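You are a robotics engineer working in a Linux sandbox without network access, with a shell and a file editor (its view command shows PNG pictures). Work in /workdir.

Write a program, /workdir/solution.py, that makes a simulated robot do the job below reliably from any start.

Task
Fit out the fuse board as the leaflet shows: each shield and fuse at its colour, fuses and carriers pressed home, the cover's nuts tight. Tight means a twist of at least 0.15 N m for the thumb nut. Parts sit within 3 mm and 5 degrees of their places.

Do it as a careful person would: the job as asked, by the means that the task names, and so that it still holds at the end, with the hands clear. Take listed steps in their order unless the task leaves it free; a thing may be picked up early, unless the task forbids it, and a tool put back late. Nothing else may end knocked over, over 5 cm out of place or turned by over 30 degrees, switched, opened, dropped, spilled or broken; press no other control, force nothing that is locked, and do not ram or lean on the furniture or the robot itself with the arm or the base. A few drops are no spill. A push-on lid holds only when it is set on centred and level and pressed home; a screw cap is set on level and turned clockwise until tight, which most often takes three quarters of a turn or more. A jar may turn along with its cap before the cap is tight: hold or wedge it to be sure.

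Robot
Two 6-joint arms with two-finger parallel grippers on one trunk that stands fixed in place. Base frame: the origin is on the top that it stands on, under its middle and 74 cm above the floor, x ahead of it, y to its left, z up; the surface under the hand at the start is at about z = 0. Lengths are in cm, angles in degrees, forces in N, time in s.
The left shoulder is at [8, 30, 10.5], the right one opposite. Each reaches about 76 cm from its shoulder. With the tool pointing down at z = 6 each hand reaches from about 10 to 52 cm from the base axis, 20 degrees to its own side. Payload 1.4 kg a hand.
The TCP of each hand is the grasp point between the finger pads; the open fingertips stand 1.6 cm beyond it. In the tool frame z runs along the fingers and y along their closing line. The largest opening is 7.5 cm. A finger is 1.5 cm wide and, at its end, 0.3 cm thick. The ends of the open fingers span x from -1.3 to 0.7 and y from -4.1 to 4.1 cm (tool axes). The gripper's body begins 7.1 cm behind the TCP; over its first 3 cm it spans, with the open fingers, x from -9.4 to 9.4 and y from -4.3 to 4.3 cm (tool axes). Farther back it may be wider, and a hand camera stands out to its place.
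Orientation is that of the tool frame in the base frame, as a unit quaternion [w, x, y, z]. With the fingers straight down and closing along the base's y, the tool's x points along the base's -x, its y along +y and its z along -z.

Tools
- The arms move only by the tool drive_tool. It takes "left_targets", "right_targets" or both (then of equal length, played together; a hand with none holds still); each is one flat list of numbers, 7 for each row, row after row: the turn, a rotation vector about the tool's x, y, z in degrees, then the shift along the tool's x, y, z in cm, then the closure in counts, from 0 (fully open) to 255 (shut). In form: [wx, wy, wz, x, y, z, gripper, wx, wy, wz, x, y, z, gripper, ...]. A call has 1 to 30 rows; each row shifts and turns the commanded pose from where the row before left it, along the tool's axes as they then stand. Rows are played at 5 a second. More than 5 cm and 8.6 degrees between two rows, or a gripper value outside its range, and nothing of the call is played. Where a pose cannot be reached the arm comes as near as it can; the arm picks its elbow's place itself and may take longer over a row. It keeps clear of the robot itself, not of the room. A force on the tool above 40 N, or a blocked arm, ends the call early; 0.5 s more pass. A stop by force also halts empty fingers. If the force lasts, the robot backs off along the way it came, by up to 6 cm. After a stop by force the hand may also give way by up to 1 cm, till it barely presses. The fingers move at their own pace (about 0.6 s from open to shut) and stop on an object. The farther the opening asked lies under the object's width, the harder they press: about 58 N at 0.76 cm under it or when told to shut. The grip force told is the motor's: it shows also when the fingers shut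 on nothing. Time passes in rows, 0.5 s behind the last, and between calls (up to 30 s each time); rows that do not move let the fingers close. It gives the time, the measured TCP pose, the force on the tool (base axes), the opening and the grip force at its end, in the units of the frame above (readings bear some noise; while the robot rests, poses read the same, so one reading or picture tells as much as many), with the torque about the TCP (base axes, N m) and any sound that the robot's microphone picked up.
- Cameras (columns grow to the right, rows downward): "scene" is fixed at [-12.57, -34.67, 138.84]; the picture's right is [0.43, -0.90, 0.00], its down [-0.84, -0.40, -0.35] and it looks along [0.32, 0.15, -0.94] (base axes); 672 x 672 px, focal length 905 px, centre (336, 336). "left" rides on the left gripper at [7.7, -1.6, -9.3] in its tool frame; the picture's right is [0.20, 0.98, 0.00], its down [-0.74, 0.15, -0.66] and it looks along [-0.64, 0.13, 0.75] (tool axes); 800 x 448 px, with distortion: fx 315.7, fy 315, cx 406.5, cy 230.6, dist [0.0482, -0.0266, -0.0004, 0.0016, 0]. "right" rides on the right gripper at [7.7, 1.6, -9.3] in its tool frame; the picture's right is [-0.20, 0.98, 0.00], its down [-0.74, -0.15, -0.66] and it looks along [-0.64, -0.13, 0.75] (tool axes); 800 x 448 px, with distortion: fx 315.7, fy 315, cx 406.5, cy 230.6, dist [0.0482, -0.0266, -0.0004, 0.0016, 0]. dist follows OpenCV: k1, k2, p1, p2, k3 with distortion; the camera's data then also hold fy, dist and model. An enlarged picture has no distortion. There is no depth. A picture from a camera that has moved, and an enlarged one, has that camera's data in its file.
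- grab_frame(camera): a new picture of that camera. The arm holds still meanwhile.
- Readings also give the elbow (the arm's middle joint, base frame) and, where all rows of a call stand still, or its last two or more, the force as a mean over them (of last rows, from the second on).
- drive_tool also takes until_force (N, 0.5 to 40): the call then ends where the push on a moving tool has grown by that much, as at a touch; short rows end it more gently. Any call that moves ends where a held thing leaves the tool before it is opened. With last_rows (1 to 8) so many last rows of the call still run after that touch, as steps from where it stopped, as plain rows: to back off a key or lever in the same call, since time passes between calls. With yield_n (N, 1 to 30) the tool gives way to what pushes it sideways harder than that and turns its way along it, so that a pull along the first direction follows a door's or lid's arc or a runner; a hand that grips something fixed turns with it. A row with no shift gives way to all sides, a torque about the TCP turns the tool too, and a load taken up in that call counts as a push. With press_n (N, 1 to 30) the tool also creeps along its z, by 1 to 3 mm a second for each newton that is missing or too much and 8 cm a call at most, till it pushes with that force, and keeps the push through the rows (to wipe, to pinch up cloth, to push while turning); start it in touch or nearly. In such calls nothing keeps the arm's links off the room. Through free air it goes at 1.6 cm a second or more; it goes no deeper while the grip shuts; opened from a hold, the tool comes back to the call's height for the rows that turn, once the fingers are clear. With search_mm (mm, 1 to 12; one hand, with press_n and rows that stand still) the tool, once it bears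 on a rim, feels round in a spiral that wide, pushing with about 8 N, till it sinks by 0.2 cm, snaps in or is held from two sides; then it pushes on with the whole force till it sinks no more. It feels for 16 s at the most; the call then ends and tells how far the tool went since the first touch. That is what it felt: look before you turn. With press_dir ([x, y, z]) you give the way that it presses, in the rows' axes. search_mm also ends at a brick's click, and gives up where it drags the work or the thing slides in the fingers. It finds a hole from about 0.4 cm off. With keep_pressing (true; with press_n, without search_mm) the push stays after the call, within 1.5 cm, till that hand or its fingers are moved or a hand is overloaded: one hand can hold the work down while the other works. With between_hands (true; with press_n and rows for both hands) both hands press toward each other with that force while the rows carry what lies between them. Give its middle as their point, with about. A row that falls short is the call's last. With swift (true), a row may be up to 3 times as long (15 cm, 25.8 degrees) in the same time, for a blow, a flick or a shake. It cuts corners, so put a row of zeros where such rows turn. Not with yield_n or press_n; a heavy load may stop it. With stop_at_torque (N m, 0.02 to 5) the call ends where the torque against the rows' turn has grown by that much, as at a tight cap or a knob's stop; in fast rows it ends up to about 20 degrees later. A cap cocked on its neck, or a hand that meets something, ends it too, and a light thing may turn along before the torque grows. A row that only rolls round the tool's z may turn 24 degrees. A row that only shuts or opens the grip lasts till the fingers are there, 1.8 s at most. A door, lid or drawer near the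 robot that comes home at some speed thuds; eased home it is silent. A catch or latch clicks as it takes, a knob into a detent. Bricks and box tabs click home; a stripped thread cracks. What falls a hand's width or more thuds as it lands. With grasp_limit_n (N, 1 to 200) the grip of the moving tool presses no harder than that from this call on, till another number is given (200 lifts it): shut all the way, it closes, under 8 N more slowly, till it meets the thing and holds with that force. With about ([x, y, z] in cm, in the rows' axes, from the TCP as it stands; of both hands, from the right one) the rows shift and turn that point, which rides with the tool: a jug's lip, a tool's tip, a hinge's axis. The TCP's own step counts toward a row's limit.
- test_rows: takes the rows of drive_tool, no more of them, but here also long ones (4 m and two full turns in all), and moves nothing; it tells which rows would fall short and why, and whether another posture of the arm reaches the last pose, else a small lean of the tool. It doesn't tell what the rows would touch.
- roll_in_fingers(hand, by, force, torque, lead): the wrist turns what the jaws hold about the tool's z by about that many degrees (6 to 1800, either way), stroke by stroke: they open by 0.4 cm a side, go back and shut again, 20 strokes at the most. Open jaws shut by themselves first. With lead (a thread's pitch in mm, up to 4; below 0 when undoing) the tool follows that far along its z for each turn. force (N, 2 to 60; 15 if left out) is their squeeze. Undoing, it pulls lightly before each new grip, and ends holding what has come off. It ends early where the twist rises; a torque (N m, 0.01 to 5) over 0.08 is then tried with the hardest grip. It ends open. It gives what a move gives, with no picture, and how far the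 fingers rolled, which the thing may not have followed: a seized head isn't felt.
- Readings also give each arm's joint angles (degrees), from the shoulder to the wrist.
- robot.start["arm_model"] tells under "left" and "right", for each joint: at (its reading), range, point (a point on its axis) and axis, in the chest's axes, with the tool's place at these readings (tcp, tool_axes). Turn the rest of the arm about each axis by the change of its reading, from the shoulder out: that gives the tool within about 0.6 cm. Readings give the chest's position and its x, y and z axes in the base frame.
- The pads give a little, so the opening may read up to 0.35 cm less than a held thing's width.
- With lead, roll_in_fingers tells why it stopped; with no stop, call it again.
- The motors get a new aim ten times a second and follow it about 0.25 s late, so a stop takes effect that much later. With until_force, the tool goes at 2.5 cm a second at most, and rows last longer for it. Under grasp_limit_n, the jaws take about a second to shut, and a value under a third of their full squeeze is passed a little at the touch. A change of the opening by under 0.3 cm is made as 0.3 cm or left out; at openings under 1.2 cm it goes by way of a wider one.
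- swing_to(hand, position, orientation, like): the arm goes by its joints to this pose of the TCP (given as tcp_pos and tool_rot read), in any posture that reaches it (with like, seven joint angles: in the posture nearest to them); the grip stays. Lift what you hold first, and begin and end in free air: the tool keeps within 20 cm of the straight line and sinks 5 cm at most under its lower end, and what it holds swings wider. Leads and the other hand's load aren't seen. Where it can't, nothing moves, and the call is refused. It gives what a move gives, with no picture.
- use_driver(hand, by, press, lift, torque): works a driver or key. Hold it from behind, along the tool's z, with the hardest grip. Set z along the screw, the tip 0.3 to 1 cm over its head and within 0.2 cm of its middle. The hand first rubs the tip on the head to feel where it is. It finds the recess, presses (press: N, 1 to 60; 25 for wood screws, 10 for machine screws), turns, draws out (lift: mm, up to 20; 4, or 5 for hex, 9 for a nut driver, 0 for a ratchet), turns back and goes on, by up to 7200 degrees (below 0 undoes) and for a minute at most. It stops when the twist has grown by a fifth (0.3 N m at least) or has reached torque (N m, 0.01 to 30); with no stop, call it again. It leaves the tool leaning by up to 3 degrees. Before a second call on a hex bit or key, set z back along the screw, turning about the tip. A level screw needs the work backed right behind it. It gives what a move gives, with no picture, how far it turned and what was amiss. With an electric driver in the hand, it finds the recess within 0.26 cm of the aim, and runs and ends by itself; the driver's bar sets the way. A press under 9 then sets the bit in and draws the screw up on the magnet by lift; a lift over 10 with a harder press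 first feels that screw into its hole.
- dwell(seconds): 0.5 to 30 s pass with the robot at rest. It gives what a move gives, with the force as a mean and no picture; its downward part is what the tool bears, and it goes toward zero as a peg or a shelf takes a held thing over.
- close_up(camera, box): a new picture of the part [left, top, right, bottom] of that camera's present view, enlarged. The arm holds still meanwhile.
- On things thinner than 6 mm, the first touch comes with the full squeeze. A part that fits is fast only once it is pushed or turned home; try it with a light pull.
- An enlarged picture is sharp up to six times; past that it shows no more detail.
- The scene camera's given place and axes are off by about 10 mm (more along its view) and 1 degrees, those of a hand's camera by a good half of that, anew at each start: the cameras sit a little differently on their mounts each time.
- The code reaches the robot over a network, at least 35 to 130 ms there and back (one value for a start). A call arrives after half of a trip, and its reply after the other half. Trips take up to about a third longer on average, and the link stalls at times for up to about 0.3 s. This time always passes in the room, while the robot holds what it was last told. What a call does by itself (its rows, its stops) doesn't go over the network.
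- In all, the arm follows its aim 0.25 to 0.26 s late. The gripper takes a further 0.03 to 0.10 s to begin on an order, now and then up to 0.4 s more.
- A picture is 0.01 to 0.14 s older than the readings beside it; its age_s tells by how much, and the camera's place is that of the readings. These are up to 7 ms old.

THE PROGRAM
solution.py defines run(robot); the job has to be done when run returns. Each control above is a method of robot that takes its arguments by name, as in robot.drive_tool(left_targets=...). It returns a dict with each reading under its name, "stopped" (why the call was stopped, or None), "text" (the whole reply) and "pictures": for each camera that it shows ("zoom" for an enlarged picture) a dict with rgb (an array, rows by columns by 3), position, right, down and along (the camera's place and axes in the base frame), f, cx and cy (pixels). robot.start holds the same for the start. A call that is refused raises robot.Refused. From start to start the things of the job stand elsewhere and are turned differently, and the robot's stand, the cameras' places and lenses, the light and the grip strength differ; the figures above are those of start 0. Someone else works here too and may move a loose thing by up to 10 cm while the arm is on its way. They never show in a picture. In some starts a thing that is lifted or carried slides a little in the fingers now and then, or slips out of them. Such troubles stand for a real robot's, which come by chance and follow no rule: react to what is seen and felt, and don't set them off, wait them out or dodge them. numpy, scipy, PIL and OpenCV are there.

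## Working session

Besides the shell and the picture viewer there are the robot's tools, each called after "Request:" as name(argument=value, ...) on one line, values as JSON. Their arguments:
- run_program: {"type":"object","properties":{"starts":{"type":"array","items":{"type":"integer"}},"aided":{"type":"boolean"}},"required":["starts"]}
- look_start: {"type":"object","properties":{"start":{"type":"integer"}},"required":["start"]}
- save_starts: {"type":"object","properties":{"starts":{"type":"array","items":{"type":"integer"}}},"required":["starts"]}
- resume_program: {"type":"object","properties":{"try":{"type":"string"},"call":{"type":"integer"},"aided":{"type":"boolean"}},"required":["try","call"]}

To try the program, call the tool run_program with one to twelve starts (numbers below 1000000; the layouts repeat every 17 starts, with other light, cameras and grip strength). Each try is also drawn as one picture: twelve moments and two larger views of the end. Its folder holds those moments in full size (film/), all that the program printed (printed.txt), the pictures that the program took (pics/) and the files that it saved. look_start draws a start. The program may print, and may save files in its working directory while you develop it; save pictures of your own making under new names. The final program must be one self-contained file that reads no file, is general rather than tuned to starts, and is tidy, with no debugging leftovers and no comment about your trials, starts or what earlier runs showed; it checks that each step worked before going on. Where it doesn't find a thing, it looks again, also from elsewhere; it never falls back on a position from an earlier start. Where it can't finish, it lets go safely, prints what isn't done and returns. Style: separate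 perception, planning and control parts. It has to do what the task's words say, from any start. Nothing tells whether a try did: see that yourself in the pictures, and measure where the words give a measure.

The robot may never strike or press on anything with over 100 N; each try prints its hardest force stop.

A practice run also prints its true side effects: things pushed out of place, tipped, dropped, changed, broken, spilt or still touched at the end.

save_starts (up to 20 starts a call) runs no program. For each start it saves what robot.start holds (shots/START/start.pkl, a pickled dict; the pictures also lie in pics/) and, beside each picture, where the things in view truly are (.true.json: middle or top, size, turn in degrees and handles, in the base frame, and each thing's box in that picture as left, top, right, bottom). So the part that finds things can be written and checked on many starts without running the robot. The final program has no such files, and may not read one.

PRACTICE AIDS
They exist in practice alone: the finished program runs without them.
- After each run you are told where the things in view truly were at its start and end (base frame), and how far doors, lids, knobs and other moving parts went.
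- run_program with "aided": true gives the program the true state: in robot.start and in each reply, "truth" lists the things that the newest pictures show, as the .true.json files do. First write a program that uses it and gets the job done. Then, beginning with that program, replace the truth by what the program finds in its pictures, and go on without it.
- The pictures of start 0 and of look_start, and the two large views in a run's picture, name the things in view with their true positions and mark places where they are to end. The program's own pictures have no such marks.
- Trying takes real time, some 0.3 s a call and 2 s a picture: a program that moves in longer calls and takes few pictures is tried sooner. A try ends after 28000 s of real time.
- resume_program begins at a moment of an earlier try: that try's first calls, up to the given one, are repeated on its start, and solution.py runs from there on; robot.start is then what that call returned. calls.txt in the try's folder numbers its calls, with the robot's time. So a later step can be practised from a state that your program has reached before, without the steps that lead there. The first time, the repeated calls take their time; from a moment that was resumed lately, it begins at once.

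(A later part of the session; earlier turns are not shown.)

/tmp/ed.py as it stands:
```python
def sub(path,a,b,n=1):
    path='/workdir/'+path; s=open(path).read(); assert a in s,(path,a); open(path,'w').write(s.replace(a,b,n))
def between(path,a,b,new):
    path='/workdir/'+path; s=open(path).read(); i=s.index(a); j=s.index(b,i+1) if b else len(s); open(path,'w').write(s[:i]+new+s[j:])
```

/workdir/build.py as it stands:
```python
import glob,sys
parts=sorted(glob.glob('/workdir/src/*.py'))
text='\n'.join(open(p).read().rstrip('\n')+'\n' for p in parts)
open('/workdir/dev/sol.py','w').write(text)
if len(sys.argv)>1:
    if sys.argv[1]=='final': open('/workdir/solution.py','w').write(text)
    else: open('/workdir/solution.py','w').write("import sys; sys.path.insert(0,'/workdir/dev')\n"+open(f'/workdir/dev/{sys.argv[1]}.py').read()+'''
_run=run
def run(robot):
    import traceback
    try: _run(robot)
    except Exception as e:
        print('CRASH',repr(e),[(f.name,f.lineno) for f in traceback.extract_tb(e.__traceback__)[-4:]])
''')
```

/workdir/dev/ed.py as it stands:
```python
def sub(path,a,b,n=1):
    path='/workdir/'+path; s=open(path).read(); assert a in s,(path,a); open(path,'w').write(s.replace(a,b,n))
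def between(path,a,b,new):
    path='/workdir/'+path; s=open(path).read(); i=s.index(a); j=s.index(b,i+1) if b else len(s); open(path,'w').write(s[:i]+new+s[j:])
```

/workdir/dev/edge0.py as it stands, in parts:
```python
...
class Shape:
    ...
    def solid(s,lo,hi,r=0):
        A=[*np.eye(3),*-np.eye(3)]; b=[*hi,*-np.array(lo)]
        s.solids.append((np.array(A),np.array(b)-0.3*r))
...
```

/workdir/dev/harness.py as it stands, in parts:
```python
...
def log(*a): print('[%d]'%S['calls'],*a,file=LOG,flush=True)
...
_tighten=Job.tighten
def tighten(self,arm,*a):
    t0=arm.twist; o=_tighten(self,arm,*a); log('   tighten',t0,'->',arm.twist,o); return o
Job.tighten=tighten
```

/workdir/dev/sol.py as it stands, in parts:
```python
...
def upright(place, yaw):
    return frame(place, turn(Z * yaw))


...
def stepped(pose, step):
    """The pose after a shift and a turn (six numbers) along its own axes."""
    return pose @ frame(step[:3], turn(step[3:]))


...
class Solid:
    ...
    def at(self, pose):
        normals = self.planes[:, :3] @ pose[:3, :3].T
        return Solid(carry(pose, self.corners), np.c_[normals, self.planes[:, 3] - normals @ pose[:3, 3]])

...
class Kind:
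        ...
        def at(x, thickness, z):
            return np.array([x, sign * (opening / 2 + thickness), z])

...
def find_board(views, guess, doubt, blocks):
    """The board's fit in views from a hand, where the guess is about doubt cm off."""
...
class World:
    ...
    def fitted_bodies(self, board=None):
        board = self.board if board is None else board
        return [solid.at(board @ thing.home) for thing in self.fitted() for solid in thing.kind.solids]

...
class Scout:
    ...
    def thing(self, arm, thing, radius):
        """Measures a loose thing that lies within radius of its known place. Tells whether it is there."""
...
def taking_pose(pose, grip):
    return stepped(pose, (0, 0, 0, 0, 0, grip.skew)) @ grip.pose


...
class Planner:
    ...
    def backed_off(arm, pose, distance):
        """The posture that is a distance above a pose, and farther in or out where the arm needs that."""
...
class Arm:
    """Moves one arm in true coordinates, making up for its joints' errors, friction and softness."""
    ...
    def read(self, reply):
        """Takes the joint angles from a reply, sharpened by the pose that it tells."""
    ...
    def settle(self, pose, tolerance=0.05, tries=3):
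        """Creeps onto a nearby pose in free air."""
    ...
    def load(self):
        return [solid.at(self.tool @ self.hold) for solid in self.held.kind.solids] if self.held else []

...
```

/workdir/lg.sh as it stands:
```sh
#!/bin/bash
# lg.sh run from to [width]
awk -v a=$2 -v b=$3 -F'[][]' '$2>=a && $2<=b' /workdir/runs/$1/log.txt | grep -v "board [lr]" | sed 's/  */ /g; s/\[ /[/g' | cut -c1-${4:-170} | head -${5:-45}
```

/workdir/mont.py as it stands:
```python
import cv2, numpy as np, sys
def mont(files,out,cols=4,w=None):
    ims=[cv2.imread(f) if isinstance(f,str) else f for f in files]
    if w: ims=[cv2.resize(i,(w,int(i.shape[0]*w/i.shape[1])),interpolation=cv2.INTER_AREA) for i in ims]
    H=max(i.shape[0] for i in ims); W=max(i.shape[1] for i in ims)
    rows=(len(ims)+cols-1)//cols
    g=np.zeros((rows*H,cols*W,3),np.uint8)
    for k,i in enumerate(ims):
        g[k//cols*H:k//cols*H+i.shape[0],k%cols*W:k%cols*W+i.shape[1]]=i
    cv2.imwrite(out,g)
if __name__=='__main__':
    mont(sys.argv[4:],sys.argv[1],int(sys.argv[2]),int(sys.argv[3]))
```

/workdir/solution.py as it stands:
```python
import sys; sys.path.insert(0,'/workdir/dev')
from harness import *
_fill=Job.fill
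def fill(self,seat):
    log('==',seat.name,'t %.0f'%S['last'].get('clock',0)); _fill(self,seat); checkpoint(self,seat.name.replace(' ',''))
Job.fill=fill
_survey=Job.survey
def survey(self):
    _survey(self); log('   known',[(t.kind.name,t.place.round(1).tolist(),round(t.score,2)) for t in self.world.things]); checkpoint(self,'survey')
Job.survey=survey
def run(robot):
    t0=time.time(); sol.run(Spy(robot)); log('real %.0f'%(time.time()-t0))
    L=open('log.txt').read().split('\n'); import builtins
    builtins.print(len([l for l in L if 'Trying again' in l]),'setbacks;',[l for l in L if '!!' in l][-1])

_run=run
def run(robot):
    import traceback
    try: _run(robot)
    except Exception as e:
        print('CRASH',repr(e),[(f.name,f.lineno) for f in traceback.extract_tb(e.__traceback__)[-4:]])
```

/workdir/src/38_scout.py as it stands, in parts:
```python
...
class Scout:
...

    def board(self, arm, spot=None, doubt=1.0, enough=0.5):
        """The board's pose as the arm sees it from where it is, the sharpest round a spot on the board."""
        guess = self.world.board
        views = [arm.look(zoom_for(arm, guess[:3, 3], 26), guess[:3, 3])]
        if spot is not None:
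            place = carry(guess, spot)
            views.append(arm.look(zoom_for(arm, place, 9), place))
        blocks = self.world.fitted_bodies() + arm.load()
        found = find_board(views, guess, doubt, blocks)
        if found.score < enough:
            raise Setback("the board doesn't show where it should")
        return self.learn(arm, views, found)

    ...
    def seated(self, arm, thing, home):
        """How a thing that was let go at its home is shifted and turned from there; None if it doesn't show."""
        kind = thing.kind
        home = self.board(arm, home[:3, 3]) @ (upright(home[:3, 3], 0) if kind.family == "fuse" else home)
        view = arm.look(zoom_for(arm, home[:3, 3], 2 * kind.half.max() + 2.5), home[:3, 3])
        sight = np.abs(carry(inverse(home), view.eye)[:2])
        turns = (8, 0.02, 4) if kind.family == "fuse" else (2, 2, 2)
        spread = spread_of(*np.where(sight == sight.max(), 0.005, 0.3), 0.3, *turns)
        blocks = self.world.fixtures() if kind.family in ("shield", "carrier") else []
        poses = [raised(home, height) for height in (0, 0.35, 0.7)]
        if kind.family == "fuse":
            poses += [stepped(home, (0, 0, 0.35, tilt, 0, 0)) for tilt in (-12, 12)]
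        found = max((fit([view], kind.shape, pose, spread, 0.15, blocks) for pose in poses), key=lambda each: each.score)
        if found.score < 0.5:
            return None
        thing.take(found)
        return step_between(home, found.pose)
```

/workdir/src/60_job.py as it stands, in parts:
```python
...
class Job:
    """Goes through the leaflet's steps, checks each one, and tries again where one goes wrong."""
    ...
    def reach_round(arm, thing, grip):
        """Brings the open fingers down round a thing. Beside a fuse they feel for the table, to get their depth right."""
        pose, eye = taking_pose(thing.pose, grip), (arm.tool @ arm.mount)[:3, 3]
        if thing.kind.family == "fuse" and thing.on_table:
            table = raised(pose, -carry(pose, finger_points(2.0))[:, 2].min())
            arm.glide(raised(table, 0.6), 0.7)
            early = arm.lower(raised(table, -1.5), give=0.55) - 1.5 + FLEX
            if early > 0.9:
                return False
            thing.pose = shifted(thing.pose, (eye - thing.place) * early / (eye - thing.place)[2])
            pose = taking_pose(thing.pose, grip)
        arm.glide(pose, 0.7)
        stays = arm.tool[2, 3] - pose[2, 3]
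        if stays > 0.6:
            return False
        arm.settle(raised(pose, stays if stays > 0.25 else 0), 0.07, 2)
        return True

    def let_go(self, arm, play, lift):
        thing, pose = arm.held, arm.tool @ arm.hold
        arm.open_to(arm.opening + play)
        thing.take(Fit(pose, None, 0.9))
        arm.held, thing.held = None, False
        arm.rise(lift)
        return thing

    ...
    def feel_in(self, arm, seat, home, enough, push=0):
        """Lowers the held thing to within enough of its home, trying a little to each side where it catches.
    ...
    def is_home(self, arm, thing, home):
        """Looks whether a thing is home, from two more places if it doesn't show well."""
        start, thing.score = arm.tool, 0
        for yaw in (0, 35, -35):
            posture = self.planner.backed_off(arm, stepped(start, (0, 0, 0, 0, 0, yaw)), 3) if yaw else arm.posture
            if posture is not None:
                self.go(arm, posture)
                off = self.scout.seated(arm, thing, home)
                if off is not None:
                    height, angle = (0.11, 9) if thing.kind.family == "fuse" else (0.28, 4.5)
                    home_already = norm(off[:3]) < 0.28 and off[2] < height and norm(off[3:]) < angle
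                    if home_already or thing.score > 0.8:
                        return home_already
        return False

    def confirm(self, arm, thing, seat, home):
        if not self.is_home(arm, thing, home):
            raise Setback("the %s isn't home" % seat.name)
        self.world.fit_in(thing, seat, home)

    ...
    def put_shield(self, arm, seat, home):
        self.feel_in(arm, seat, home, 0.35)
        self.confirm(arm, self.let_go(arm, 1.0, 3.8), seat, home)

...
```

```bash
cd /workdir && ls runs/042_start51/dbg | awk -F_ '$1>=1096 && $1<=1100 || $1>=1511 && $1<=1530' ; ./lg.sh 042_start56 1440 1522 170 60; grep "board [lr]" runs/042_start51/log.txt | awk -F'[][]' '$2>1060' | cut -c1-60 | awk '{printf "%s %s | ", $1,$4}'
```

```text
1098_81_board.jpg
1098_82_board.jpg
1098_83_seated.jpg
1098_84_seated.jpg
1100_85_observe.jpg
1512_21_board.jpg
1512_22_board.jpg
1513_23_seated.jpg
1522_24_observe.jpg
1523_25_thing.jpg
1526_26_thing.jpg
1528_27_thing.jpg
1530_28_thing.jpg
[1440] shut z 10.94 F [0.44 0.52 0.36] w 2.16
[1447] shut z 10.92 F [1.33 -0.43 0.12] w 2.22
[1451] shut z 11.04 F [1.4 -0.01 0.76] w 2.18
[1455] shut z 10.98 F [0.88 0.54 0.61] w 2.2
[1461] shut z 10.88 F [0. -0.2 0.76] w 2.2
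[1465] shut z 10.97 F [1.41 0.14 0.46] w 2.1
[1472] shut z 10.93 F [1.17 -1.12 0.08] w 2.12
[1486] shut z 10.97 F [-2.05 0.99 0. ] w 2.16
[1497] shut z 10.91 F [1.51 0.3 1.26] w 2.16
[1508] shut z 11.01 F [0.95 -0.04 0.3 ] w 2.16
[1516] tighten 0.13 -> 0.15 True
[1521] seated r 0.80 [33.15 -38.04 9.7 ] slope 1.9 yaw -89.6 
[1521] >> seated nut [-0. 0. -0.09 -0.01 -2. -0. ] [([32.5, -38.3, 9.8], 114.0, 0, [9.1, 10.5])]
[1521] checkpoint rightnut
[1522] !! The fuse board is fitted out.
[1522] real 1453
[1066] 0.94 | [1071] 0.91 | [1098] 0.48 | [1105] 0.88 | [1109] 0.58 | [1213] 0.87 | [1230] 0.94 | [1236] 0.91 | [1242] 0.92 | [1269] 0.93 | [1317] 0.93 | [1365] 0.94 | [1414] 0.83 | [1420] 0.93 | [1455] 0.48 | [1462] 0.85 | [1479] 0.95 | [1485] 0.92 | [1512] 0.51 | [1614] 0.92 | [1620] 0.95 | [1626] 0.95 | [1647] 0.89 | [1653] 0.91 | [1659] 0.93 | [1665] 0.93 | [1806] 0.75 | [1866] 0.89 | [1872] 0.93 | [1896] 0.93 | [1902] 0.92 | [2049] 0.86 | 
```

```bash
cd /workdir && python3 mont.py v/a.png 2 800 runs/042_start51/dbg/1098_81_board.jpg runs/042_start51/dbg/1098_82_board.jpg runs/042_start51/dbg/1512_21_board.jpg runs/042_start51/dbg/1513_23_seated.jpg; python3 - <<'E'
import re
L=open('/workdir/runs/042_start56/calls.txt').read().split('\n')
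print('\n'.join(l[:200] for l in L[1468:1475]))
E
```

```text
1469 2011.7 s swing_to
1470 2012.7 s drive_tool
1471 2013.8 s drive_tool
1472 2015.3 s drive_tool
1473 2016.3 s drive_tool
1474 2017.4 s drive_tool
1475 2018.4 s drive_tool
```

View /workdir/v/a.png

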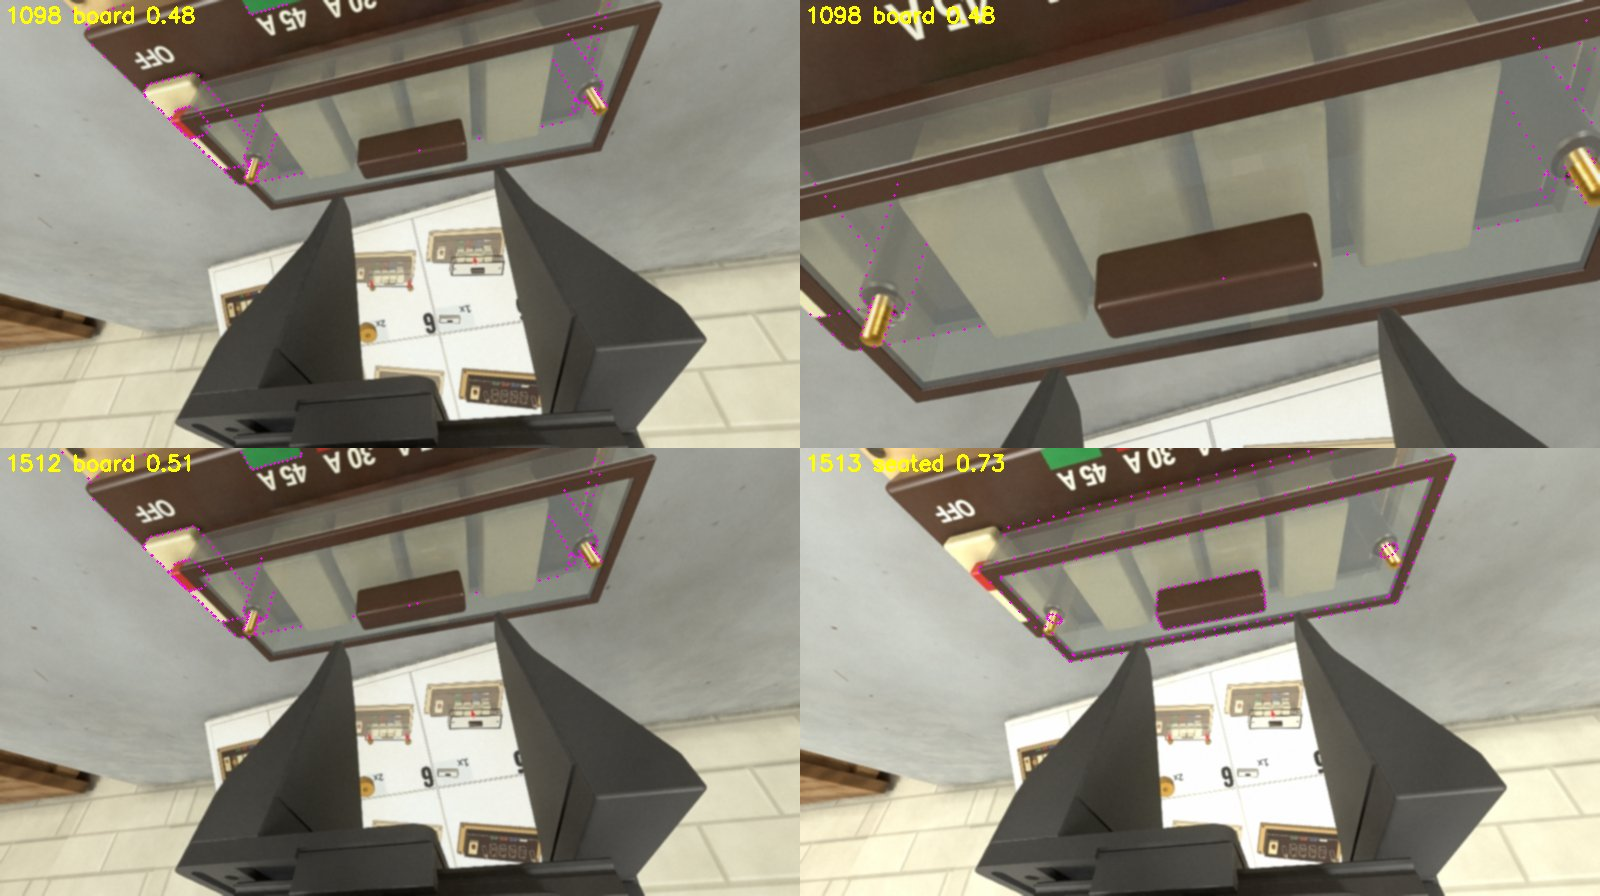

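```bash
cd /workdir && ./lg.sh 042_start51 1072 1098 120 10;  ./lg.sh 042_start51 1230 1455 120 40; grep "board [lr]" runs/042_start51/log.txt | awk -F'[][]' '$2>1060 && $2<1490' | sed 's/  */ /g' | cut -c1-200; python3 mont.py v/a.png 2 800 runs/042_start51/dbg/1243_*held.jpg runs/042_start51/dbg/1242_*board.jpg runs/042_start51/dbg/1072_*held.jpg
```

```text
[1072] held r 0.94 [32.47 -10.99 13.63] slope 0.5 yaw 87.1 grip [-0. 0.3 3.39 11.91 -12.22 89.68] w 4.96
[1094] lower 0.36 z 11.87 F [-0.1 -0.9 1.7] w 4.96
[1098] seated r 0.48 [32.47 -10.95 0.16] slope 0.5 yaw -92.5 
[1098] !! Trying again: the board doesn't show where it should
[1231] held r 0.94 [32.38 -11.05 14.14] slope 0.1 yaw 87.7 grip [0. 0.15 3.4 12.38 -11.98 89.28] w 4.96
[1237] held r 0.95 [32.67 -10.84 13.61] slope 1.0 yaw 87.7 grip [0. 0.15 3.4 12.41 -12. 89.27] w 4.96
[1243] held r 0.94 [32.48 -10.87 13.47] slope 1.2 yaw 87.6 grip [0. 0.15 3.4 12.43 -12.02 89.27] w 4.96
[1265] lower 0.47 z 11.87 F [2.7 1.4 2.6] w 4.96
[1270] held r 0.94 [32.33 -11.04 13.42] slope 1.1 yaw 87.7 grip [0. 0.15 3.4 12.39 -11.99 89.28] w 4.96
[1291] lower 0.45 z 11.80 F [-0.1 0. 5.8] w 4.96
[1298] lower 0.54 z 11.88 F [-0.6 0.3 4. ] w 4.96
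[1305] lower 0.51 z 11.85 F [-1.7 -0.8 4.4] w 4.96
[1313] lower 0.47 z 11.82 F [-0.6 0. 2.9] w 4.96
[1318] held r 0.93 [32.36 -11.13 13.38] slope 1.0 yaw 87.3 grip [0. 0.15 3.4 12.42 -12.01 89.29] w 4.96
[1336] lower 1.89 z 13.20 F [2.2 0.9 2.1] w 4.96
[1347] lower 0.54 z 11.85 F [2.7 0.6 2.9] w 4.96
[1354] lower 0.51 z 11.82 F [0.1 -1.4 4. ] w 4.96
[1361] lower 0.50 z 11.82 F [0.8 0.9 5.8] w 4.96
[1366] held r 0.93 [32.54 -11.15 13.18] slope 1.4 yaw 87.3 grip [0. 0.15 3.4 12.45 -12.02 89.29] w 4.96
[1385] lower 1.92 z 13.19 F [0.9 -0.9 3.9] w 4.96
[1392] lower 1.94 z 13.20 F [-0.1 0.2 4. ] w 4.96
[1399] lower 1.92 z 13.19 F [-0.1 -1. 3.7] w 4.96
[1410] lower 0.56 z 11.83 F [0.4 0.7 4.6] w 4.96
[1415] held r 0.94 [32.16 -11.16 12.85] slope 0.9 yaw 87.3 grip [0. 0.15 3.4 12.46 -12.02 89.3 ] w 4.96
[1421] held r 0.93 [32.39 -11.07 13.59] slope 0.3 yaw 87.6 grip [0. 0.15 3.4 12.45 -12. 89.3 ] w 4.96
[1440] lower 1.73 z 13.16 F [1. -1.1 6.4] w 4.96
[1451] lower 0.45 z 11.88 F [0.3 -0.2 5.9] w 4.96
[1455] seated r 0.48 [32.43 -10.96 0.07] slope 0.2 yaw -92.2 
[1455] !! Trying again: the board doesn't show where it should
[1066] board r 0.94 [ 32.58 -11.03 -0.05] slope 0.6 yaw -92.8 off [ 0.02 0.14 -0.05 0.44 -0.38 -0.54] B [ 32.42 -11.03 -92.27]
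[1071] board r 0.91 [ 32.55 -11.06 -0.08] slope 0.9 yaw -92.4 off [ 0.03 0.1 -0.08 0.83 -0.32 -0.09] B [ 32.42 -11.02 -92.27]
[1098] board r 0.48 [ 32.47 -10.95 0.16] slope 0.5 yaw -92.5 off [-0.07 0.05 0.16 0.19 0.43 -0.28] B [ 32.42 -11.02 -92.27]
[1105] board r 0.88 [ 32.42 -10.98 0.14] slope 0.8 yaw -92.5 off [ 0. -0.02 0.09 -0.26 0.57 -0.1 ] B [ 32.42 -11.02 -92.27]
[1109] board r 0.58 [ 32.48 -11.11 0.18] slope 0.6 yaw -92.9 off [ 0.06 0.03 0.13 0.43 0.33 -0.47] B [ 32.43 -11.02 -92.26]
[1213] board r 0.87 [ 32.4 -11.05 0.08] slope 0.5 yaw -92.2 off [ 0.03 -0.02 0.06 -0.22 0.38 0.06] B [ 32.43 -11.02 -92.25]
[1230] board r 0.94 [ 32.52 -11.07 -0.18] slope 0.7 yaw -92.4 off [ 0.06 0.09 -0.18 0.45 -0.58 -0.19] B [ 32.43 -11.02 -92.25]
[1236] board r 0.91 [ 32.51 -11.07 -0.19] slope 1.1 yaw -92.3 off [ 0.06 0.08 -0.19 0.81 -0.76 -0.05] B [ 32.43 -11.02 -92.24]
[1242] board r 0.92 [ 32.55 -11.18 -0.2 ] slope 1.2 yaw -92.4 off [ 0.13 0.11 -0.19 0.81 -0.8 -0.12] B [ 32.43 -11.02 -92.25]
[1269] board r 0.93 [ 32.59 -11.16 -0.25] slope 0.8 yaw -92.5 off [ 0.14 0.15 -0.25 0.43 -0.72 -0.28] B [ 32.43 -11.02 -92.25]
[1317] board r 0.93 [ 32.54 -11.18 -0.28] slope 0.8 yaw -92.5 off [ 0.16 0.12 -0.28 0.37 -0.74 -0.22] B [ 32.43 -11.02 -92.25]
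[1365] board r 0.94 [ 32.52 -11.13 -0.33] slope 0.9 yaw -92.4 off [ 0.12 0.09 -0.33 0.3 -0.84 -0.2 ] B [ 32.43 -11.02 -92.25]
[1414] board r 0.83 [ 32.43 -11.05 -0.08] slope 0.1 yaw -92.3 off [ 0.03 0. -0.07 -0.02 0.07 -0.05] B [ 32.43 -11.02 -92.25]
[1420] board r 0.93 [ 32.52 -11.17 -0.17] slope 0.8 yaw -92.4 off [ 0.13 0.09 -0.17 0.52 -0.6 -0.14] B [ 32.43 -11.02 -92.25]
[1455] board r 0.48 [ 32.43 -10.96 0.07] slope 0.2 yaw -92.2 off [-0.07 -0. 0.07 0.11 0.21 0.03] B [ 32.43 -11.02 -92.25]
[1462] board r 0.85 [ 32.41 -11.01 0.06] slope 0.5 yaw -92.2 off [ 0.01 -0.01 0.04 -0.25 0.37 0.07] B [ 32.44 -11.02 -92.24]
[1479] board r 0.95 [ 32.47 -10.98 0.05] slope 0.3 yaw -92.2 off [-0.03 0.03 0.04 0.29 0.03 -0.01] B [ 32.44 -11.02 -92.24]
[1485] board r 0.92 [ 32.42 -10.98 0.05] slope 0.3 yaw -92.1 off [-0.02 -0.01 0.04 0.22 0.11 0.1 ] B [ 32.44 -11.02 -92.23]
```

View /workdir/v/a.png

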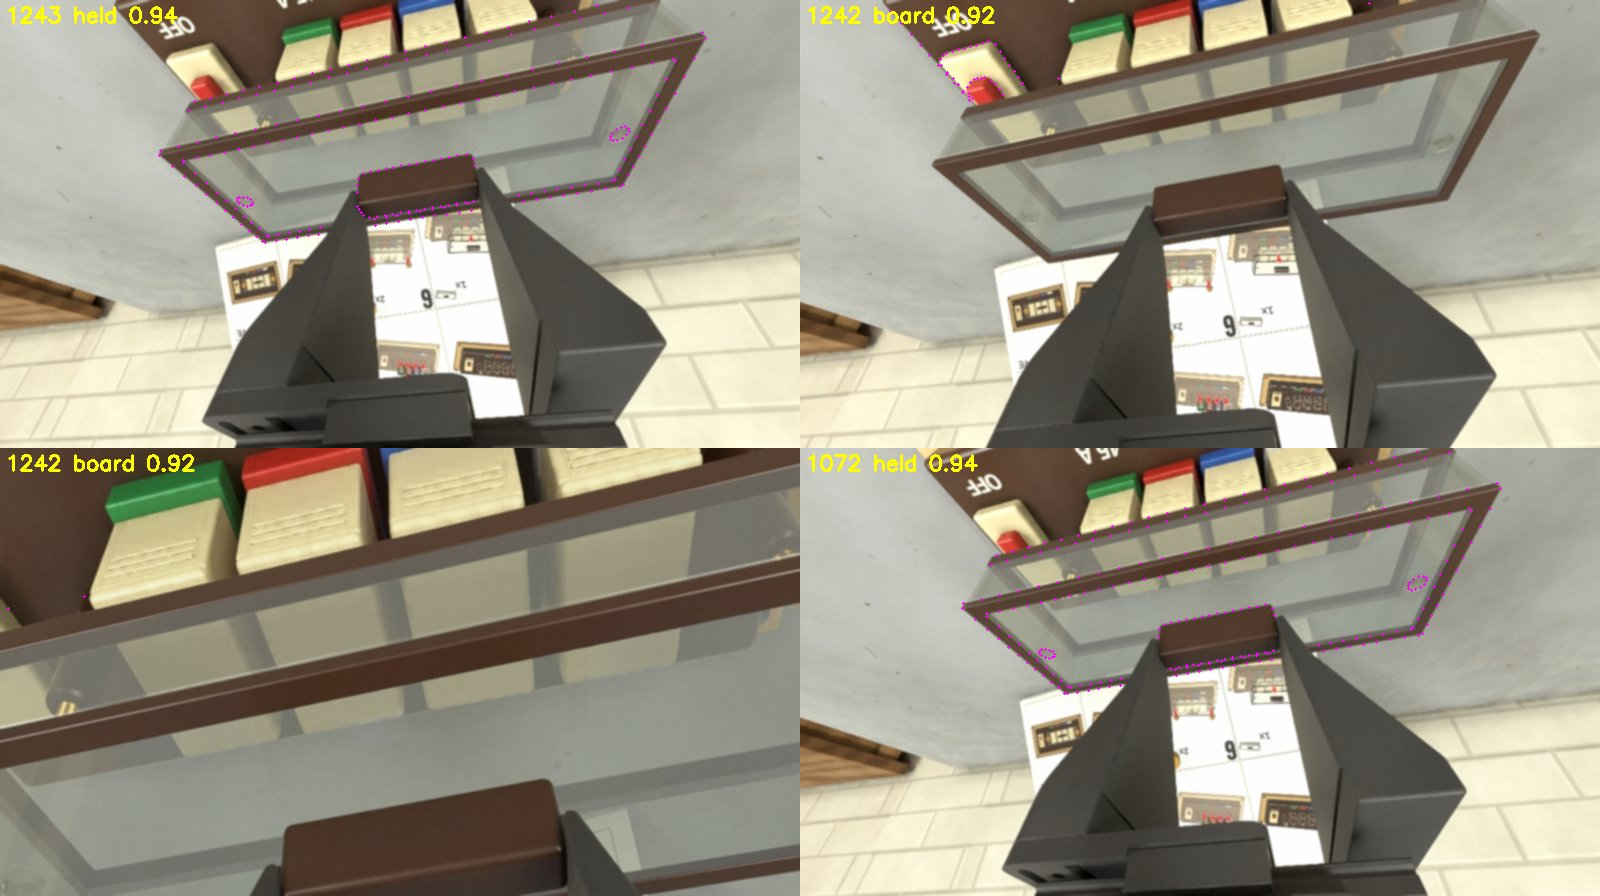

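```bash
cd /workdir && python3 - <<'E'
import sys; sys.path.insert(0,'/workdir/dev')
from ed import *
sub('src/38_scout.py','''    def board(self, arm, spot=None, doubt=1.0, enough=0.5):''','''    def board(self, arm, spot=None, doubt=1.0, enough=0.5, blocks=()):''')
sub('src/38_scout.py','''        blocks = self.world.fitted_bodies() + arm.load()
        found = find_board(views, guess, doubt, blocks)
''','''        found = find_board(views, guess, doubt, self.world.fitted_bodies() + arm.load() + list(blocks))
''')
sub('src/38_scout.py','''        home = self.board(arm, home[:3, 3]) @ (upright(home[:3, 3], 0) if kind.family == "fuse" else home)
''','''        try:
            board = self.board(arm, home[:3, 3], blocks=[solid.at(self.world.board @ home) for solid in kind.solids])
        except Setback:
            return None
        home = board @ (upright(home[:3, 3], 0) if kind.family == "fuse" else home)
''')
sub('src/60_job.py','''        for yaw in (0, 35, -35):
            posture = self.planner.backed_off(arm, stepped(start, (0, 0, 0, 0, 0, yaw)), 3) if yaw else arm.posture
''','''        for yaw, back in ((0, 0), (35, 3), (-35, 3), (0, 7)):
            posture = self.planner.backed_off(arm, stepped(start, (0, 0, 0, 0, 0, yaw)), back) if back else arm.posture
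''')
sub('src/60_job.py','from two more places if it','from other places too if it')
sub('src/60_job.py','''        self.feel_in(arm, seat, home, 0.35)
        self.confirm(arm, self.let_go(arm, 1.4, 2.6), seat, home)''','''        self.feel_in(arm, seat, home, 0.9)
        self.confirm(arm, self.let_go(arm, 1.4, 5), seat, home)''')
sub('dev/harness.py','''    t0=arm.twist; o=_tighten(self,arm,*a); log('   tighten',t0,'->',arm.twist,o); return o''','''    t0=arm.twist; TW.clear(); o=_tighten(self,arm,*a); log('   tighten',t0,'->',TW,o); return o''')
open('dev/harness.py','a').write('''
TW=[]
_glide=Arm.glide
def glide(self,*a,**k):
    try: return _glide(self,*a,**k)
    finally: TW.append(self.twist if self.closure==255 else '|'); del TW[:-80]
Arm.glide=glide
_screw=Job.screw_down
def screw(self,arm,place):
    TW.clear()
    try: return _screw(self,arm,place)
    finally: pass
Job.screw_down=screw
_tg=Job.tighten
def tg(self,arm,*a):
    log('   strokes',[t for t in TW if t!='|']); return _tg(self,arm,*a)
Job.tighten=tg
''')
E
python3 build.py final && python3 lint.py | head; wc solution.py; ./lg.sh 042_start51 56 100 150 30; ./lg.sh 042_start51 409 436 150 30;  ./lg.sh 042_start51 692 715 150 30
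```

```text
  2393  14150 116076 solution.py
[56] observe 9.8s rest [15.4, 1.3, 1.2] 0.95; cover [36.1, -44.0, 2.6] 0.93; white shield [58.3, 7.4, 0.5] 0.97; blue shield [41.9, 15.0, 0.5] 0.97; r
[56] observe 8.0s carrier [21.3, -36.1, 1.6] 0.97; carrier [20.4, -42.8, 1.6] 0.95; carrier [18.5, -49.9, 1.6] 0.95
[56] known [('rest', [15.4, 1.3, 1.2], np.float64(0.91)), ('cover', [36.1, -44.0, 2.6], np.float64(0.94)), ('white shield', [58.3, 7.4, 0.5], np.float
[56] checkpoint survey
[56] == white shield t 74
[56] choose white shield [58.31 7.44 0.5 ] left cost 5.7 open 6.9 skew 0 lean 40 direct
[60] observe 0.1s 
[61] thing l 0.97 [58.24 6.8 1.03] slope 0.3 yaw 31.4 
[63] thing l 0.97 [58.36 6.56 0.6 ] slope 0.3 yaw 31.5 
[65] thing l 0.97 [58.38 6.49 0.53] slope 0.3 yaw 31.4 
[67] thing l 0.97 [58.44 6.49 0.52] slope 0.2 yaw 31.4 
[69] thing l 0.97 [58.47 6.47 0.54] slope 0.2 yaw 31.5 
[71] !! Trying again: the fingers didn't get hold of the white shield
[72] choose white shield [58.47 6.46 0.52] left cost 2.2 open 4.5 skew 0 lean 35 relay
[76] observe 0.3s 
[77] thing l 0.97 [58.08 6.51 0.32] slope 1.0 yaw 31.3 
[79] thing l 0.97 [58.3 6.69 0.34] slope 0.5 yaw 31.2 
[83] shut z 1.90 F [-4.68 1.03 -0.2 ] w 2.77
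[85] held l 0.96 [58.26 6.66 2.57] slope 0.8 yaw 31.1 grip [0. 1.05 1.43 27.45 -27.53 86.94] w 2.77
[88] observe 1.2s 
[89] held l 0.87 [21.6 6.63 6.86] slope 0.7 yaw -40.0 grip [0.01 1.04 1.44 27.48 -27.05 86.83] w 2.77
[94] lower 0.71 z 1.85 F [0.6 0.3 9.2] w 2.77
[97] choose white shield [21.8 6.09 0.42] right cost 0.3 open 6.9 skew 0 lean 0 direct
[409] seated r 0.91 [32.78 -5.98 6.45] slope 6.1 yaw -95.3 
[409] >> seated white fuse [0. -0. -0.02 6.16 -0. -3.24] [([32.5, -4.9, 6.4], 90.0, 11, [6.1, 6.8])]
[409] checkpoint whitefuse
[409] == blue fuse t 0
[409] choose blue fuse [23.96 13.42 0.52] right cost 0.3 open 4.2 skew 0 lean 10 direct
[413] observe 0.1s 
[414] thing r 0.93 [24.32 13.17 0.38] slope 2.4 yaw 44.9 
[416] thing r 0.95 [24.27 13.16 0.54] slope 2.7 yaw 45.6 
[418] thing r 0.95 [24.18 13.2 0.5 ] slope 2.9 yaw 45.6 
[420] thing r 0.95 [24.2 13.14 0.48] slope 1.9 yaw 45.2 
[422] thing r 0.96 [24.2 13.24 0.55] slope 2.7 yaw 45.6 
[427] lower 1.69 z 1.91 F [-1.6 -2.5 3.4] w 4.29
[431] shut z 2.84 F [0.11 1.79 0.13] w 0.0
[433] !! Trying again: the fingers didn't get hold of the blue fuse
[434] choose blue fuse [24.07 13.12 0.78] left cost 0.0 open 4.2 skew 0 lean 0 relay
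[692] seated r 0.73 [32.39 -12.8 6.76] slope 1.7 yaw -91.1 
[692] >> seated red fuse [0. -0.03 0.01 -1.77 0. 1. ] [([32.5, -11.7, 6.8], 90.0, 26, [6.0, 7.6])]
[692] checkpoint redfuse
[692] == green fuse t 0
[696] choose green fuse [16.29 -0.63 2.1 ] left cost 2.2 open 3.3 skew 0 lean 10 relay
[700] observe 0.2s 
[701] thing l 0.93 [15.96 0.88 1.3 ] slope 0.1 yaw 105.5 
[702] thing l 0.93 [15.96 0.88 1.3 ] slope 0.1 yaw 105.5 
[705] thing l 0.92 [15.98 0.84 1.23] slope 0.2 yaw 105.6 
[706] thing l 0.92 [15.98 0.84 1.23] slope 0.2 yaw 105.6 
[706] !! Trying again: the green fuse has gone
[708] observe 1.3s green fuse [16.4, -0.8, 2.1] 0.83
[709] observe 0.8s 
[710] observe 1.4s 
[711] observe 1.2s carrier [15.9, -22.0, 1.6] 0.91
[715] choose green fuse [16.41 -0.82 2.1 ] left cost 2.0 open 3.3 skew 0 lean 15 relay
```

Request:
run_program(starts=[60,62])

```text
start 60: the program ran to its end; ended at 1983 s after 1539 calls; force stops 0; side effects: none; picture: runs/043_start60/film.png
truly, at the start (base frame, cm): white fuse shield middle [46.6, 39.5, 0.5], turned 18.0 degrees; blue fuse shield middle [42.3, 30.9, 0.5], turned -71.0 degrees; red fuse shield middle [43.1, 48.4, 0.5], turned -178.0 degrees; green fuse shield middle [38.2, 41.5, 0.5], turned -6.0 degrees; fuse cover middle [38.0, -18.5, 2.6], turned 117.0 degrees; white cartridge fuse middle [23.7, 45.4, 0.3], turned 135.0 degrees; blue cartridge fuse middle [20.1, 23.1, 0.5], turned -171.0 degrees; green cartridge fuse middle [31.4, 34.8, 0.8], turned -130.0 degrees; fuse carrier middle [24.5, -14.5, 1.6], turned -6.0 degrees; fuse carrier middle [26.5, -22.7, 1.6], turned 174.0 degrees; fuse carrier middle [7.9, -15.5, 1.6], turned 83.0 degrees; fuse carrier middle [30.1, -43.4,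 1.6], turned 36.0 degrees; thumb nut middle [28.2, 49.6, 0.7], turned -150.0 degrees; thumb nut middle [14.1, 35.3, 0.7], turned -70.0 degrees; fuse rest middle [26.0, 35.0, 1.2], turned -90.0 degrees; fuse board leaflet middle [61.9, -3.1, 13.3], turned -75.0 degrees
truly, at the end (base frame, cm): blue fuse shield middle [32.5, 11.8, 4.7], turned -90.0 degrees; red fuse shield middle [32.6, 8.3, 4.7], turned -90.0 degrees; green fuse shield middle [32.6, 4.8, 4.7], turned -90.0 degrees; fuse cover middle [32.6, 9.9, 8.3], turned 90.0 degrees; white cartridge fuse middle [32.5, 15.1, 6.5], turned 90.0 degrees; green cartridge fuse middle [32.5, 4.9, 7.0], turned 90.0 degrees; fuse carrier middle [32.5, 11.7, 6.8], turned -90.0 degrees; fuse carrier middle [32.5, 4.9, 6.8], turned -90.0 degrees; fuse carrier middle [32.5, 15.1, 6.8], turned 90.0 degrees; fuse carrier middle [32.5, 8.3, 6.8], turned 90.0 degrees; thumb nut middle [32.5, 18.3, 9.8], turned 24.0 degrees; thumb nut middle [32.5, 1.7, 9.8], turned 36.0 degrees; fuse rest middle [26.0, 35.0, 1.2], turned -90.0 degrees
Trying again: the blue shield has gone
Trying again: the fingers didn't get hold of the white fuse
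Trying again: the red fuse isn't where it was
The fuse board is fitted out.

start 62: the program ran to its end; ended at 1911 s after 1480 calls; force stops 0; side effects: none; picture: runs/043_start62/film.png
truly, at the start (base frame, cm): white fuse shield middle [38.4, 60.3, 0.5], turned -81.0 degrees; blue fuse shield middle [37.5, 47.8, 0.5], turned -155.0 degrees; red fuse shield middle [45.2, 66.9, 0.5], turned 128.0 degrees; green fuse shield middle [40.9, 54.5, 0.5], turned -75.0 degrees; fuse cover middle [39.5, 1.7, 2.6], turned 144.0 degrees; white cartridge fuse middle [6.9, 48.8, 0.3], turned -149.0 degrees; blue cartridge fuse middle [18.3, 42.5, 0.5], turned 127.0 degrees; red cartridge fuse middle [31.5, 61.8, 0.6], turned -172.0 degrees; green cartridge fuse middle [20.2, 53.2, 0.8], turned -179.0 degrees; fuse carrier middle [13.8, 22.7, 1.6], turned -158.0 degrees; fuse carrier middle [14.9, 5.8, 1.6], turned -125.0 degrees; fuse carrier middle [23.5, -12.3, 1.6], turned -67.0 degrees; thumb nut middle [38.7, 75.1, 0.7], turned -141.0 degrees; thumb nut middle [31.9, 70.2, 0.7], turned -39.0 degrees; fuse rest middle [26.0, 55.0, 1.2], turned -90.0 degrees; fuse board leaflet middle [56.0, 39.9, 13.3], turned -93.0 degrees
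truly, at the end (base frame, cm): white fuse shield middle [32.6, 35.1, 4.7], turned 90.0 degrees; blue fuse shield middle [32.5, 31.7, 4.7], turned 90.0 degrees; red fuse shield middle [32.5, 28.2, 4.7], turned -90.0 degrees; green fuse shield middle [32.5, 24.9, 4.7], turned 89.0 degrees; fuse cover middle [32.6, 30.0, 8.3], turned -90.0 degrees; blue cartridge fuse middle [32.4, 31.7, 6.7], turned -90.0 degrees; red cartridge fuse middle [32.5, 28.3, 6.8], turned 90.0 degrees; green cartridge fuse middle [32.4, 24.9, 7.0], turned 90.0 degrees; fuse carrier middle [32.5, 28.3, 6.8], turned -90.0 degrees; fuse carrier middle [32.5, 31.7, 6.8], turned -90.0 degrees; fuse carrier middle [32.5, 35.1, 6.8], turned 90.0 degrees; fuse carrier middle [32.5, 24.9, 6.8], turned -90.0 degrees; thumb nut middle [32.5, 21.7, 9.8], turned 70.0 degrees; thumb nut middle [32.5, 38.3, 9.8], turned -98.0 degrees; fuse rest middle [26.0, 55.0, 1.2], turned -90.0 degrees; new valve middle [25.5, -94.2, 3.7], turned -90.0 degrees
The fuse board is fitted out.
```

```bash
cd /workdir && cp solution.py sol_v043.py && cp -r src src_bak43 && python3 - <<'E'
import sys; sys.path.insert(0,'/workdir/dev')
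from ed import *
sub('src/60_job.py','''            pose = taking_pose(thing.pose, grip)
        arm.glide(pose, 0.7)
        stays''','''            pose = taking_pose(thing.pose, grip)
            arm.glide(pose, 0.7)
            arm.settle(pose, 0.07)
            return True
        arm.glide(pose, 0.7)
        stays''')
E
python3 build.py e_full
```

```text
(no output)
```

Request:
run_program(starts=[71,74,82,83], aided=true)

```text
start 71: the program ran to its end; ended at 1878 s after 1390 calls; force stops 0; side effects: none; picture: runs/044_start71/film.png
truly, at the start (base frame, cm): white fuse shield middle [36.1, 4.4, 0.5], turned -103.0 degrees; blue fuse shield middle [46.7, -24.5, 0.5], turned -31.0 degrees; red fuse shield middle [54.0, 5.6, 0.5], turned -73.0 degrees; green fuse shield middle [40.1, -3.1, 0.5], turned -84.0 degrees; fuse cover middle [50.6, -55.1, 2.6], turned 85.0 degrees; white cartridge fuse middle [42.5, -9.6, 0.3], turned -49.0 degrees; blue cartridge fuse middle [38.7, -13.5, 0.5], turned -50.0 degrees; red cartridge fuse middle [19.8, -1.7, 1.9], turned -122.0 degrees; green cartridge fuse middle [34.8, -9.3, 0.8], turned 110.0 degrees; fuse carrier middle [15.2, -43.6, 1.6], turned -43.0 degrees; fuse carrier middle [7.2, -48.7, 1.6], turned -27.0 degrees; fuse carrier middle [11.3, -62.0, 1.6], turned 99.0 degrees; fuse carrier middle [29.6, -59.8, 1.6], turned -138.0 degrees; thumb nut middle [26.9, 15.0, 0.7], turned -173.0 degrees; thumb nut middle [31.3, 11.9, 0.7], turned -40.0 degrees; fuse board leaflet middle [62.0, -21.9, 13.3], turned -88.0 degrees
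truly, at the end (base frame, cm): white fuse shield middle [32.5, -25.0, 4.7], turned -90.0 degrees; blue fuse shield middle [32.4, -28.4, 4.7], turned -90.0 degrees; red fuse shield middle [32.5, -31.7, 4.7], turned 90.0 degrees; green fuse shield middle [32.5, -35.1, 4.7], turned 90.0 degrees; fuse cover middle [32.5, -30.0, 8.3], turned 90.0 degrees; fuse carrier middle [32.5, -35.1, 6.8], turned 90.0 degrees; fuse carrier middle [32.5, -31.7, 6.8], turned -90.0 degrees; fuse carrier middle [32.5, -28.3, 6.8], turned 90.0 degrees; fuse carrier middle [32.5, -24.9, 6.8], turned -90.0 degrees; thumb nut middle [32.5, -21.7, 9.8], turned 58.0 degrees; thumb nut middle [32.5, -38.3, 9.8], turned 29.0 degrees
7 setbacks; [1390] !! The fuse board is fitted out.

start 74: the program ran to its end; ended at 740 s after 648 calls; force stops 0; side effects: none; picture: runs/044_start74/film.png
truly, at the start (base frame, cm): white fuse shield middle [50.1, 15.2, 0.5], turned -68.0 degrees; blue fuse shield middle [44.6, 1.8, 0.5], turned -57.0 degrees; red fuse shield middle [48.4, 21.8, 0.5], turned -75.0 degrees; green fuse shield middle [37.2, 11.3, 0.5], turned -101.0 degrees; fuse cover middle [36.7, -43.3, 2.6], turned 91.0 degrees; white cartridge fuse middle [14.0, -1.4, 0.3], turned -25.0 degrees; blue cartridge fuse middle [21.0, -4.9, 0.5], turned -61.0 degrees; red cartridge fuse middle [31.1, 14.2, 0.6], turned 95.0 degrees; green cartridge fuse middle [30.2, 9.7, 1.4], turned -96.0 degrees; fuse carrier middle [19.4, -11.3, 1.6], turned 149.0 degrees; fuse carrier middle [20.9, -35.2, 1.6], turned 37.0 degrees; fuse carrier middle [12.7, -48.5, 1.6], turned 27.0 degrees; thumb nut middle [29.7, 27.1, 0.7], turned 83.0 degrees; thumb nut middle [17.2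, 30.2, 0.7], turned -15.0 degrees; fuse rest middle [26.0, 15.0, 1.2], turned -90.0 degrees; fuse board leaflet middle [59.5, -16.8, 13.3], turned -90.0 degrees
truly, at the end (base frame, cm): white fuse shield middle [32.6, -4.9, 4.7], turned -90.0 degrees; blue fuse shield middle [32.5, -8.4, 4.7], turned -90.0 degrees; red fuse shield middle [32.5, -11.6, 4.7], turned -90.0 degrees; green fuse shield middle [32.6, -15.1, 4.7], turned -90.0 degrees; fuse cover middle [36.7, -43.3, 2.6], turned 91.0 degrees; white cartridge fuse middle [32.5, -4.9, 6.5], turned 90.0 degrees; blue cartridge fuse middle [32.5, -8.3, 6.7], turned -90.0 degrees; red cartridge fuse middle [19.7, 0.1, 0.6], turned -159.0 degrees; green cartridge fuse middle [30.2, 9.7, 1.4], turned -96.0 degrees; fuse carrier middle [19.4, -11.3, 1.6], turned 149.0 degrees; fuse carrier middle [20.9, -35.2, 1.6], turned 37.0 degrees; fuse carrier middle [27.4, -43.0, 1.6], turned -35.0 degrees; fuse carrier middle [12.7, -48.5, 1.6], turned 27.0 degrees; thumb nut middle [29.7, 27.1, 0.7], turned 83.0 degrees; thumb nut middle [17.2, 30.2, 0.7], turned -15.0 degrees; fuse rest middle [26.0, 15.0, 1.2], turned -90.0 degrees
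0 setbacks; [648] !! Not done: red fuse, green fuse, white carrier, blue carrier, red carrier, green carrier, cover, left nut, right nut

start 82: the program ran to its end; ended at 1870 s after 1434 calls; force stops 0; side effects: none; picture: runs/044_start82/film.png
truly, at the start (base frame, cm): white fuse shield middle [46.3, 39.1, 0.5], turned -109.0 degrees; blue fuse shield middle [31.6, 36.7, 0.5], turned -91.0 degrees; red fuse shield middle [44.8, 50.9, 0.5], turned -143.0 degrees; green fuse shield middle [36.6, 48.1, 0.5], turned -74.0 degrees; fuse cover middle [40.2, -10.0, 2.6], turned 96.0 degrees; white cartridge fuse middle [34.8, 48.6, 1.3], turned 3.0 degrees; blue cartridge fuse middle [21.9, 28.2, 0.5], turned 79.0 degrees; red cartridge fuse middle [44.4, 40.0, 1.6], turned 22.0 degrees; green cartridge fuse middle [22.6, 48.3, 1.5], turned -65.0 degrees; fuse carrier middle [19.5, 9.7, 1.6], turned -38.0 degrees; fuse carrier middle [9.4, -2.7, 1.6], turned -165.0 degrees; fuse carrier middle [19.7, -11.1, 1.6], turned -78.0 degrees; fuse carrier middle [21.0, -23.3, 1.6], turned 39.0 degrees; thumb nut middle [17.1, 56.0, 0.7], turned -157.0 degrees; thumb nut middle [9.8, 48.5, 0.7], turned 105.0 degrees; fuse rest middle [26.1, 49.1, 1.2], turned -76.0 degrees
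truly, at the end (base frame, cm): white fuse shield middle [32.5, 25.1, 4.7], turned -90.0 degrees; blue fuse shield middle [32.5, 21.7, 4.7], turned -90.0 degrees; green fuse shield middle [32.6, 14.9, 4.7], turned 90.0 degrees; fuse cover middle [32.6, 20.1, 8.3], turned 90.0 degrees; white cartridge fuse middle [32.5, 25.1, 6.5], turned -90.0 degrees; red cartridge fuse middle [32.5, 18.3, 6.8], turned -90.0 degrees; green cartridge fuse middle [32.5, 14.9, 7.0], turned -90.0 degrees; fuse carrier middle [32.5, 25.1, 6.8], turned 90.0 degrees; fuse carrier middle [32.5, 18.3, 6.9], turned -90.0 degrees; fuse carrier middle [32.5, 21.7, 6.8], turned -90.0 degrees; fuse carrier middle [32.5, 14.9, 6.8], turned 90.0 degrees; thumb nut middle [32.5, 28.3, 9.8], turned 160.0 degrees; thumb nut middle [32.5, 11.7, 9.8], turned -57.0 degrees; fuse rest middle [26.1, 49.1, 1.2], turned -76.0 degrees
0 setbacks; [1434] !! The fuse board is fitted out.

start 83: the program ran to its end; ended at 29 s after 38 calls; force stops 0; side effects: none; picture: runs/044_start83/film.png
truly, at the start (base frame, cm): white fuse shield middle [44.7, 56.2, 0.5], turned -86.0 degrees; blue fuse shield middle [48.4, 41.3, 0.5], turned -132.0 degrees; red fuse shield middle [49.8, 74.4, 0.5], turned -4.0 degrees; green fuse shield middle [36.2, 59.1, 0.5], turned -58.0 degrees; fuse cover middle [47.4, 1.8, 2.6], turned 128.0 degrees; white cartridge fuse middle [34.6, 57.0, 1.3], turned -137.0 degrees; blue cartridge fuse middle [37.9, 47.4, 0.5], turned 126.0 degrees; red cartridge fuse middle [20.7, 64.8, 0.6], turned -124.0 degrees; green cartridge fuse middle [25.3, 53.1, 0.8], turned -166.0 degrees; fuse carrier middle [14.0, 25.0, 1.6], turned 38.0 degrees; fuse carrier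 middle [17.1, 7.2, 1.6], turned -135.0 degrees; fuse carrier middle [32.8, 4.9, 1.6], turned -126.0 degrees; fuse carrier middle [10.1, 3.3, 1.6], turned 28.0 degrees; thumb nut middle [37.8, 67.4, 0.7], turned -38.0 degrees; thumb nut middle [12.6, 59.8, 0.7], turned -70.0 degrees; fuse rest middle [21.0, 53.9, 1.2], turned -71.0 degrees
truly, at the end (base frame, cm): white fuse shield middle [44.7, 56.2, 0.5], turned -86.0 degrees; blue fuse shield middle [48.4, 41.3, 0.5], turned -132.0 degrees; red fuse shield middle [49.8, 74.4, 0.5], turned -4.0 degrees; green fuse shield middle [36.2, 59.1, 0.5], turned -58.0 degrees; fuse cover middle [47.4, 1.8, 2.6], turned 128.0 degrees; white cartridge fuse middle [34.6, 57.0, 1.3], turned -137.0 degrees; blue cartridge fuse middle [37.9, 47.4, 0.5], turned 126.0 degrees; red cartridge fuse middle [20.7, 64.8, 0.6], turned -124.0 degrees; green cartridge fuse middle [25.3, 53.1, 0.8], turned -166.0 degrees; fuse carrier middle [14.0, 25.0, 1.6], turned 38.0 degrees; fuse carrier middle [17.1, 7.2, 1.6], turned -135.0 degrees; fuse carrier middle [32.8, 4.9, 1.6], turned -126.0 degrees; fuse carrier middle [10.1, 3.3, 1.6], turned 28.0 degrees; thumb nut middle [37.8, 67.4, 0.7], turned -38.0 degrees; thumb nut middle [12.6, 59.8, 0.7], turned -70.0 degrees; fuse rest middle [21.0, 53.9, 1.2], turned -71.0 degrees
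CRASH ValueError('max() iterable argument is empty') [('run', 12), ('run', 2389), ('survey', 9), ('survey', 1999)]
```

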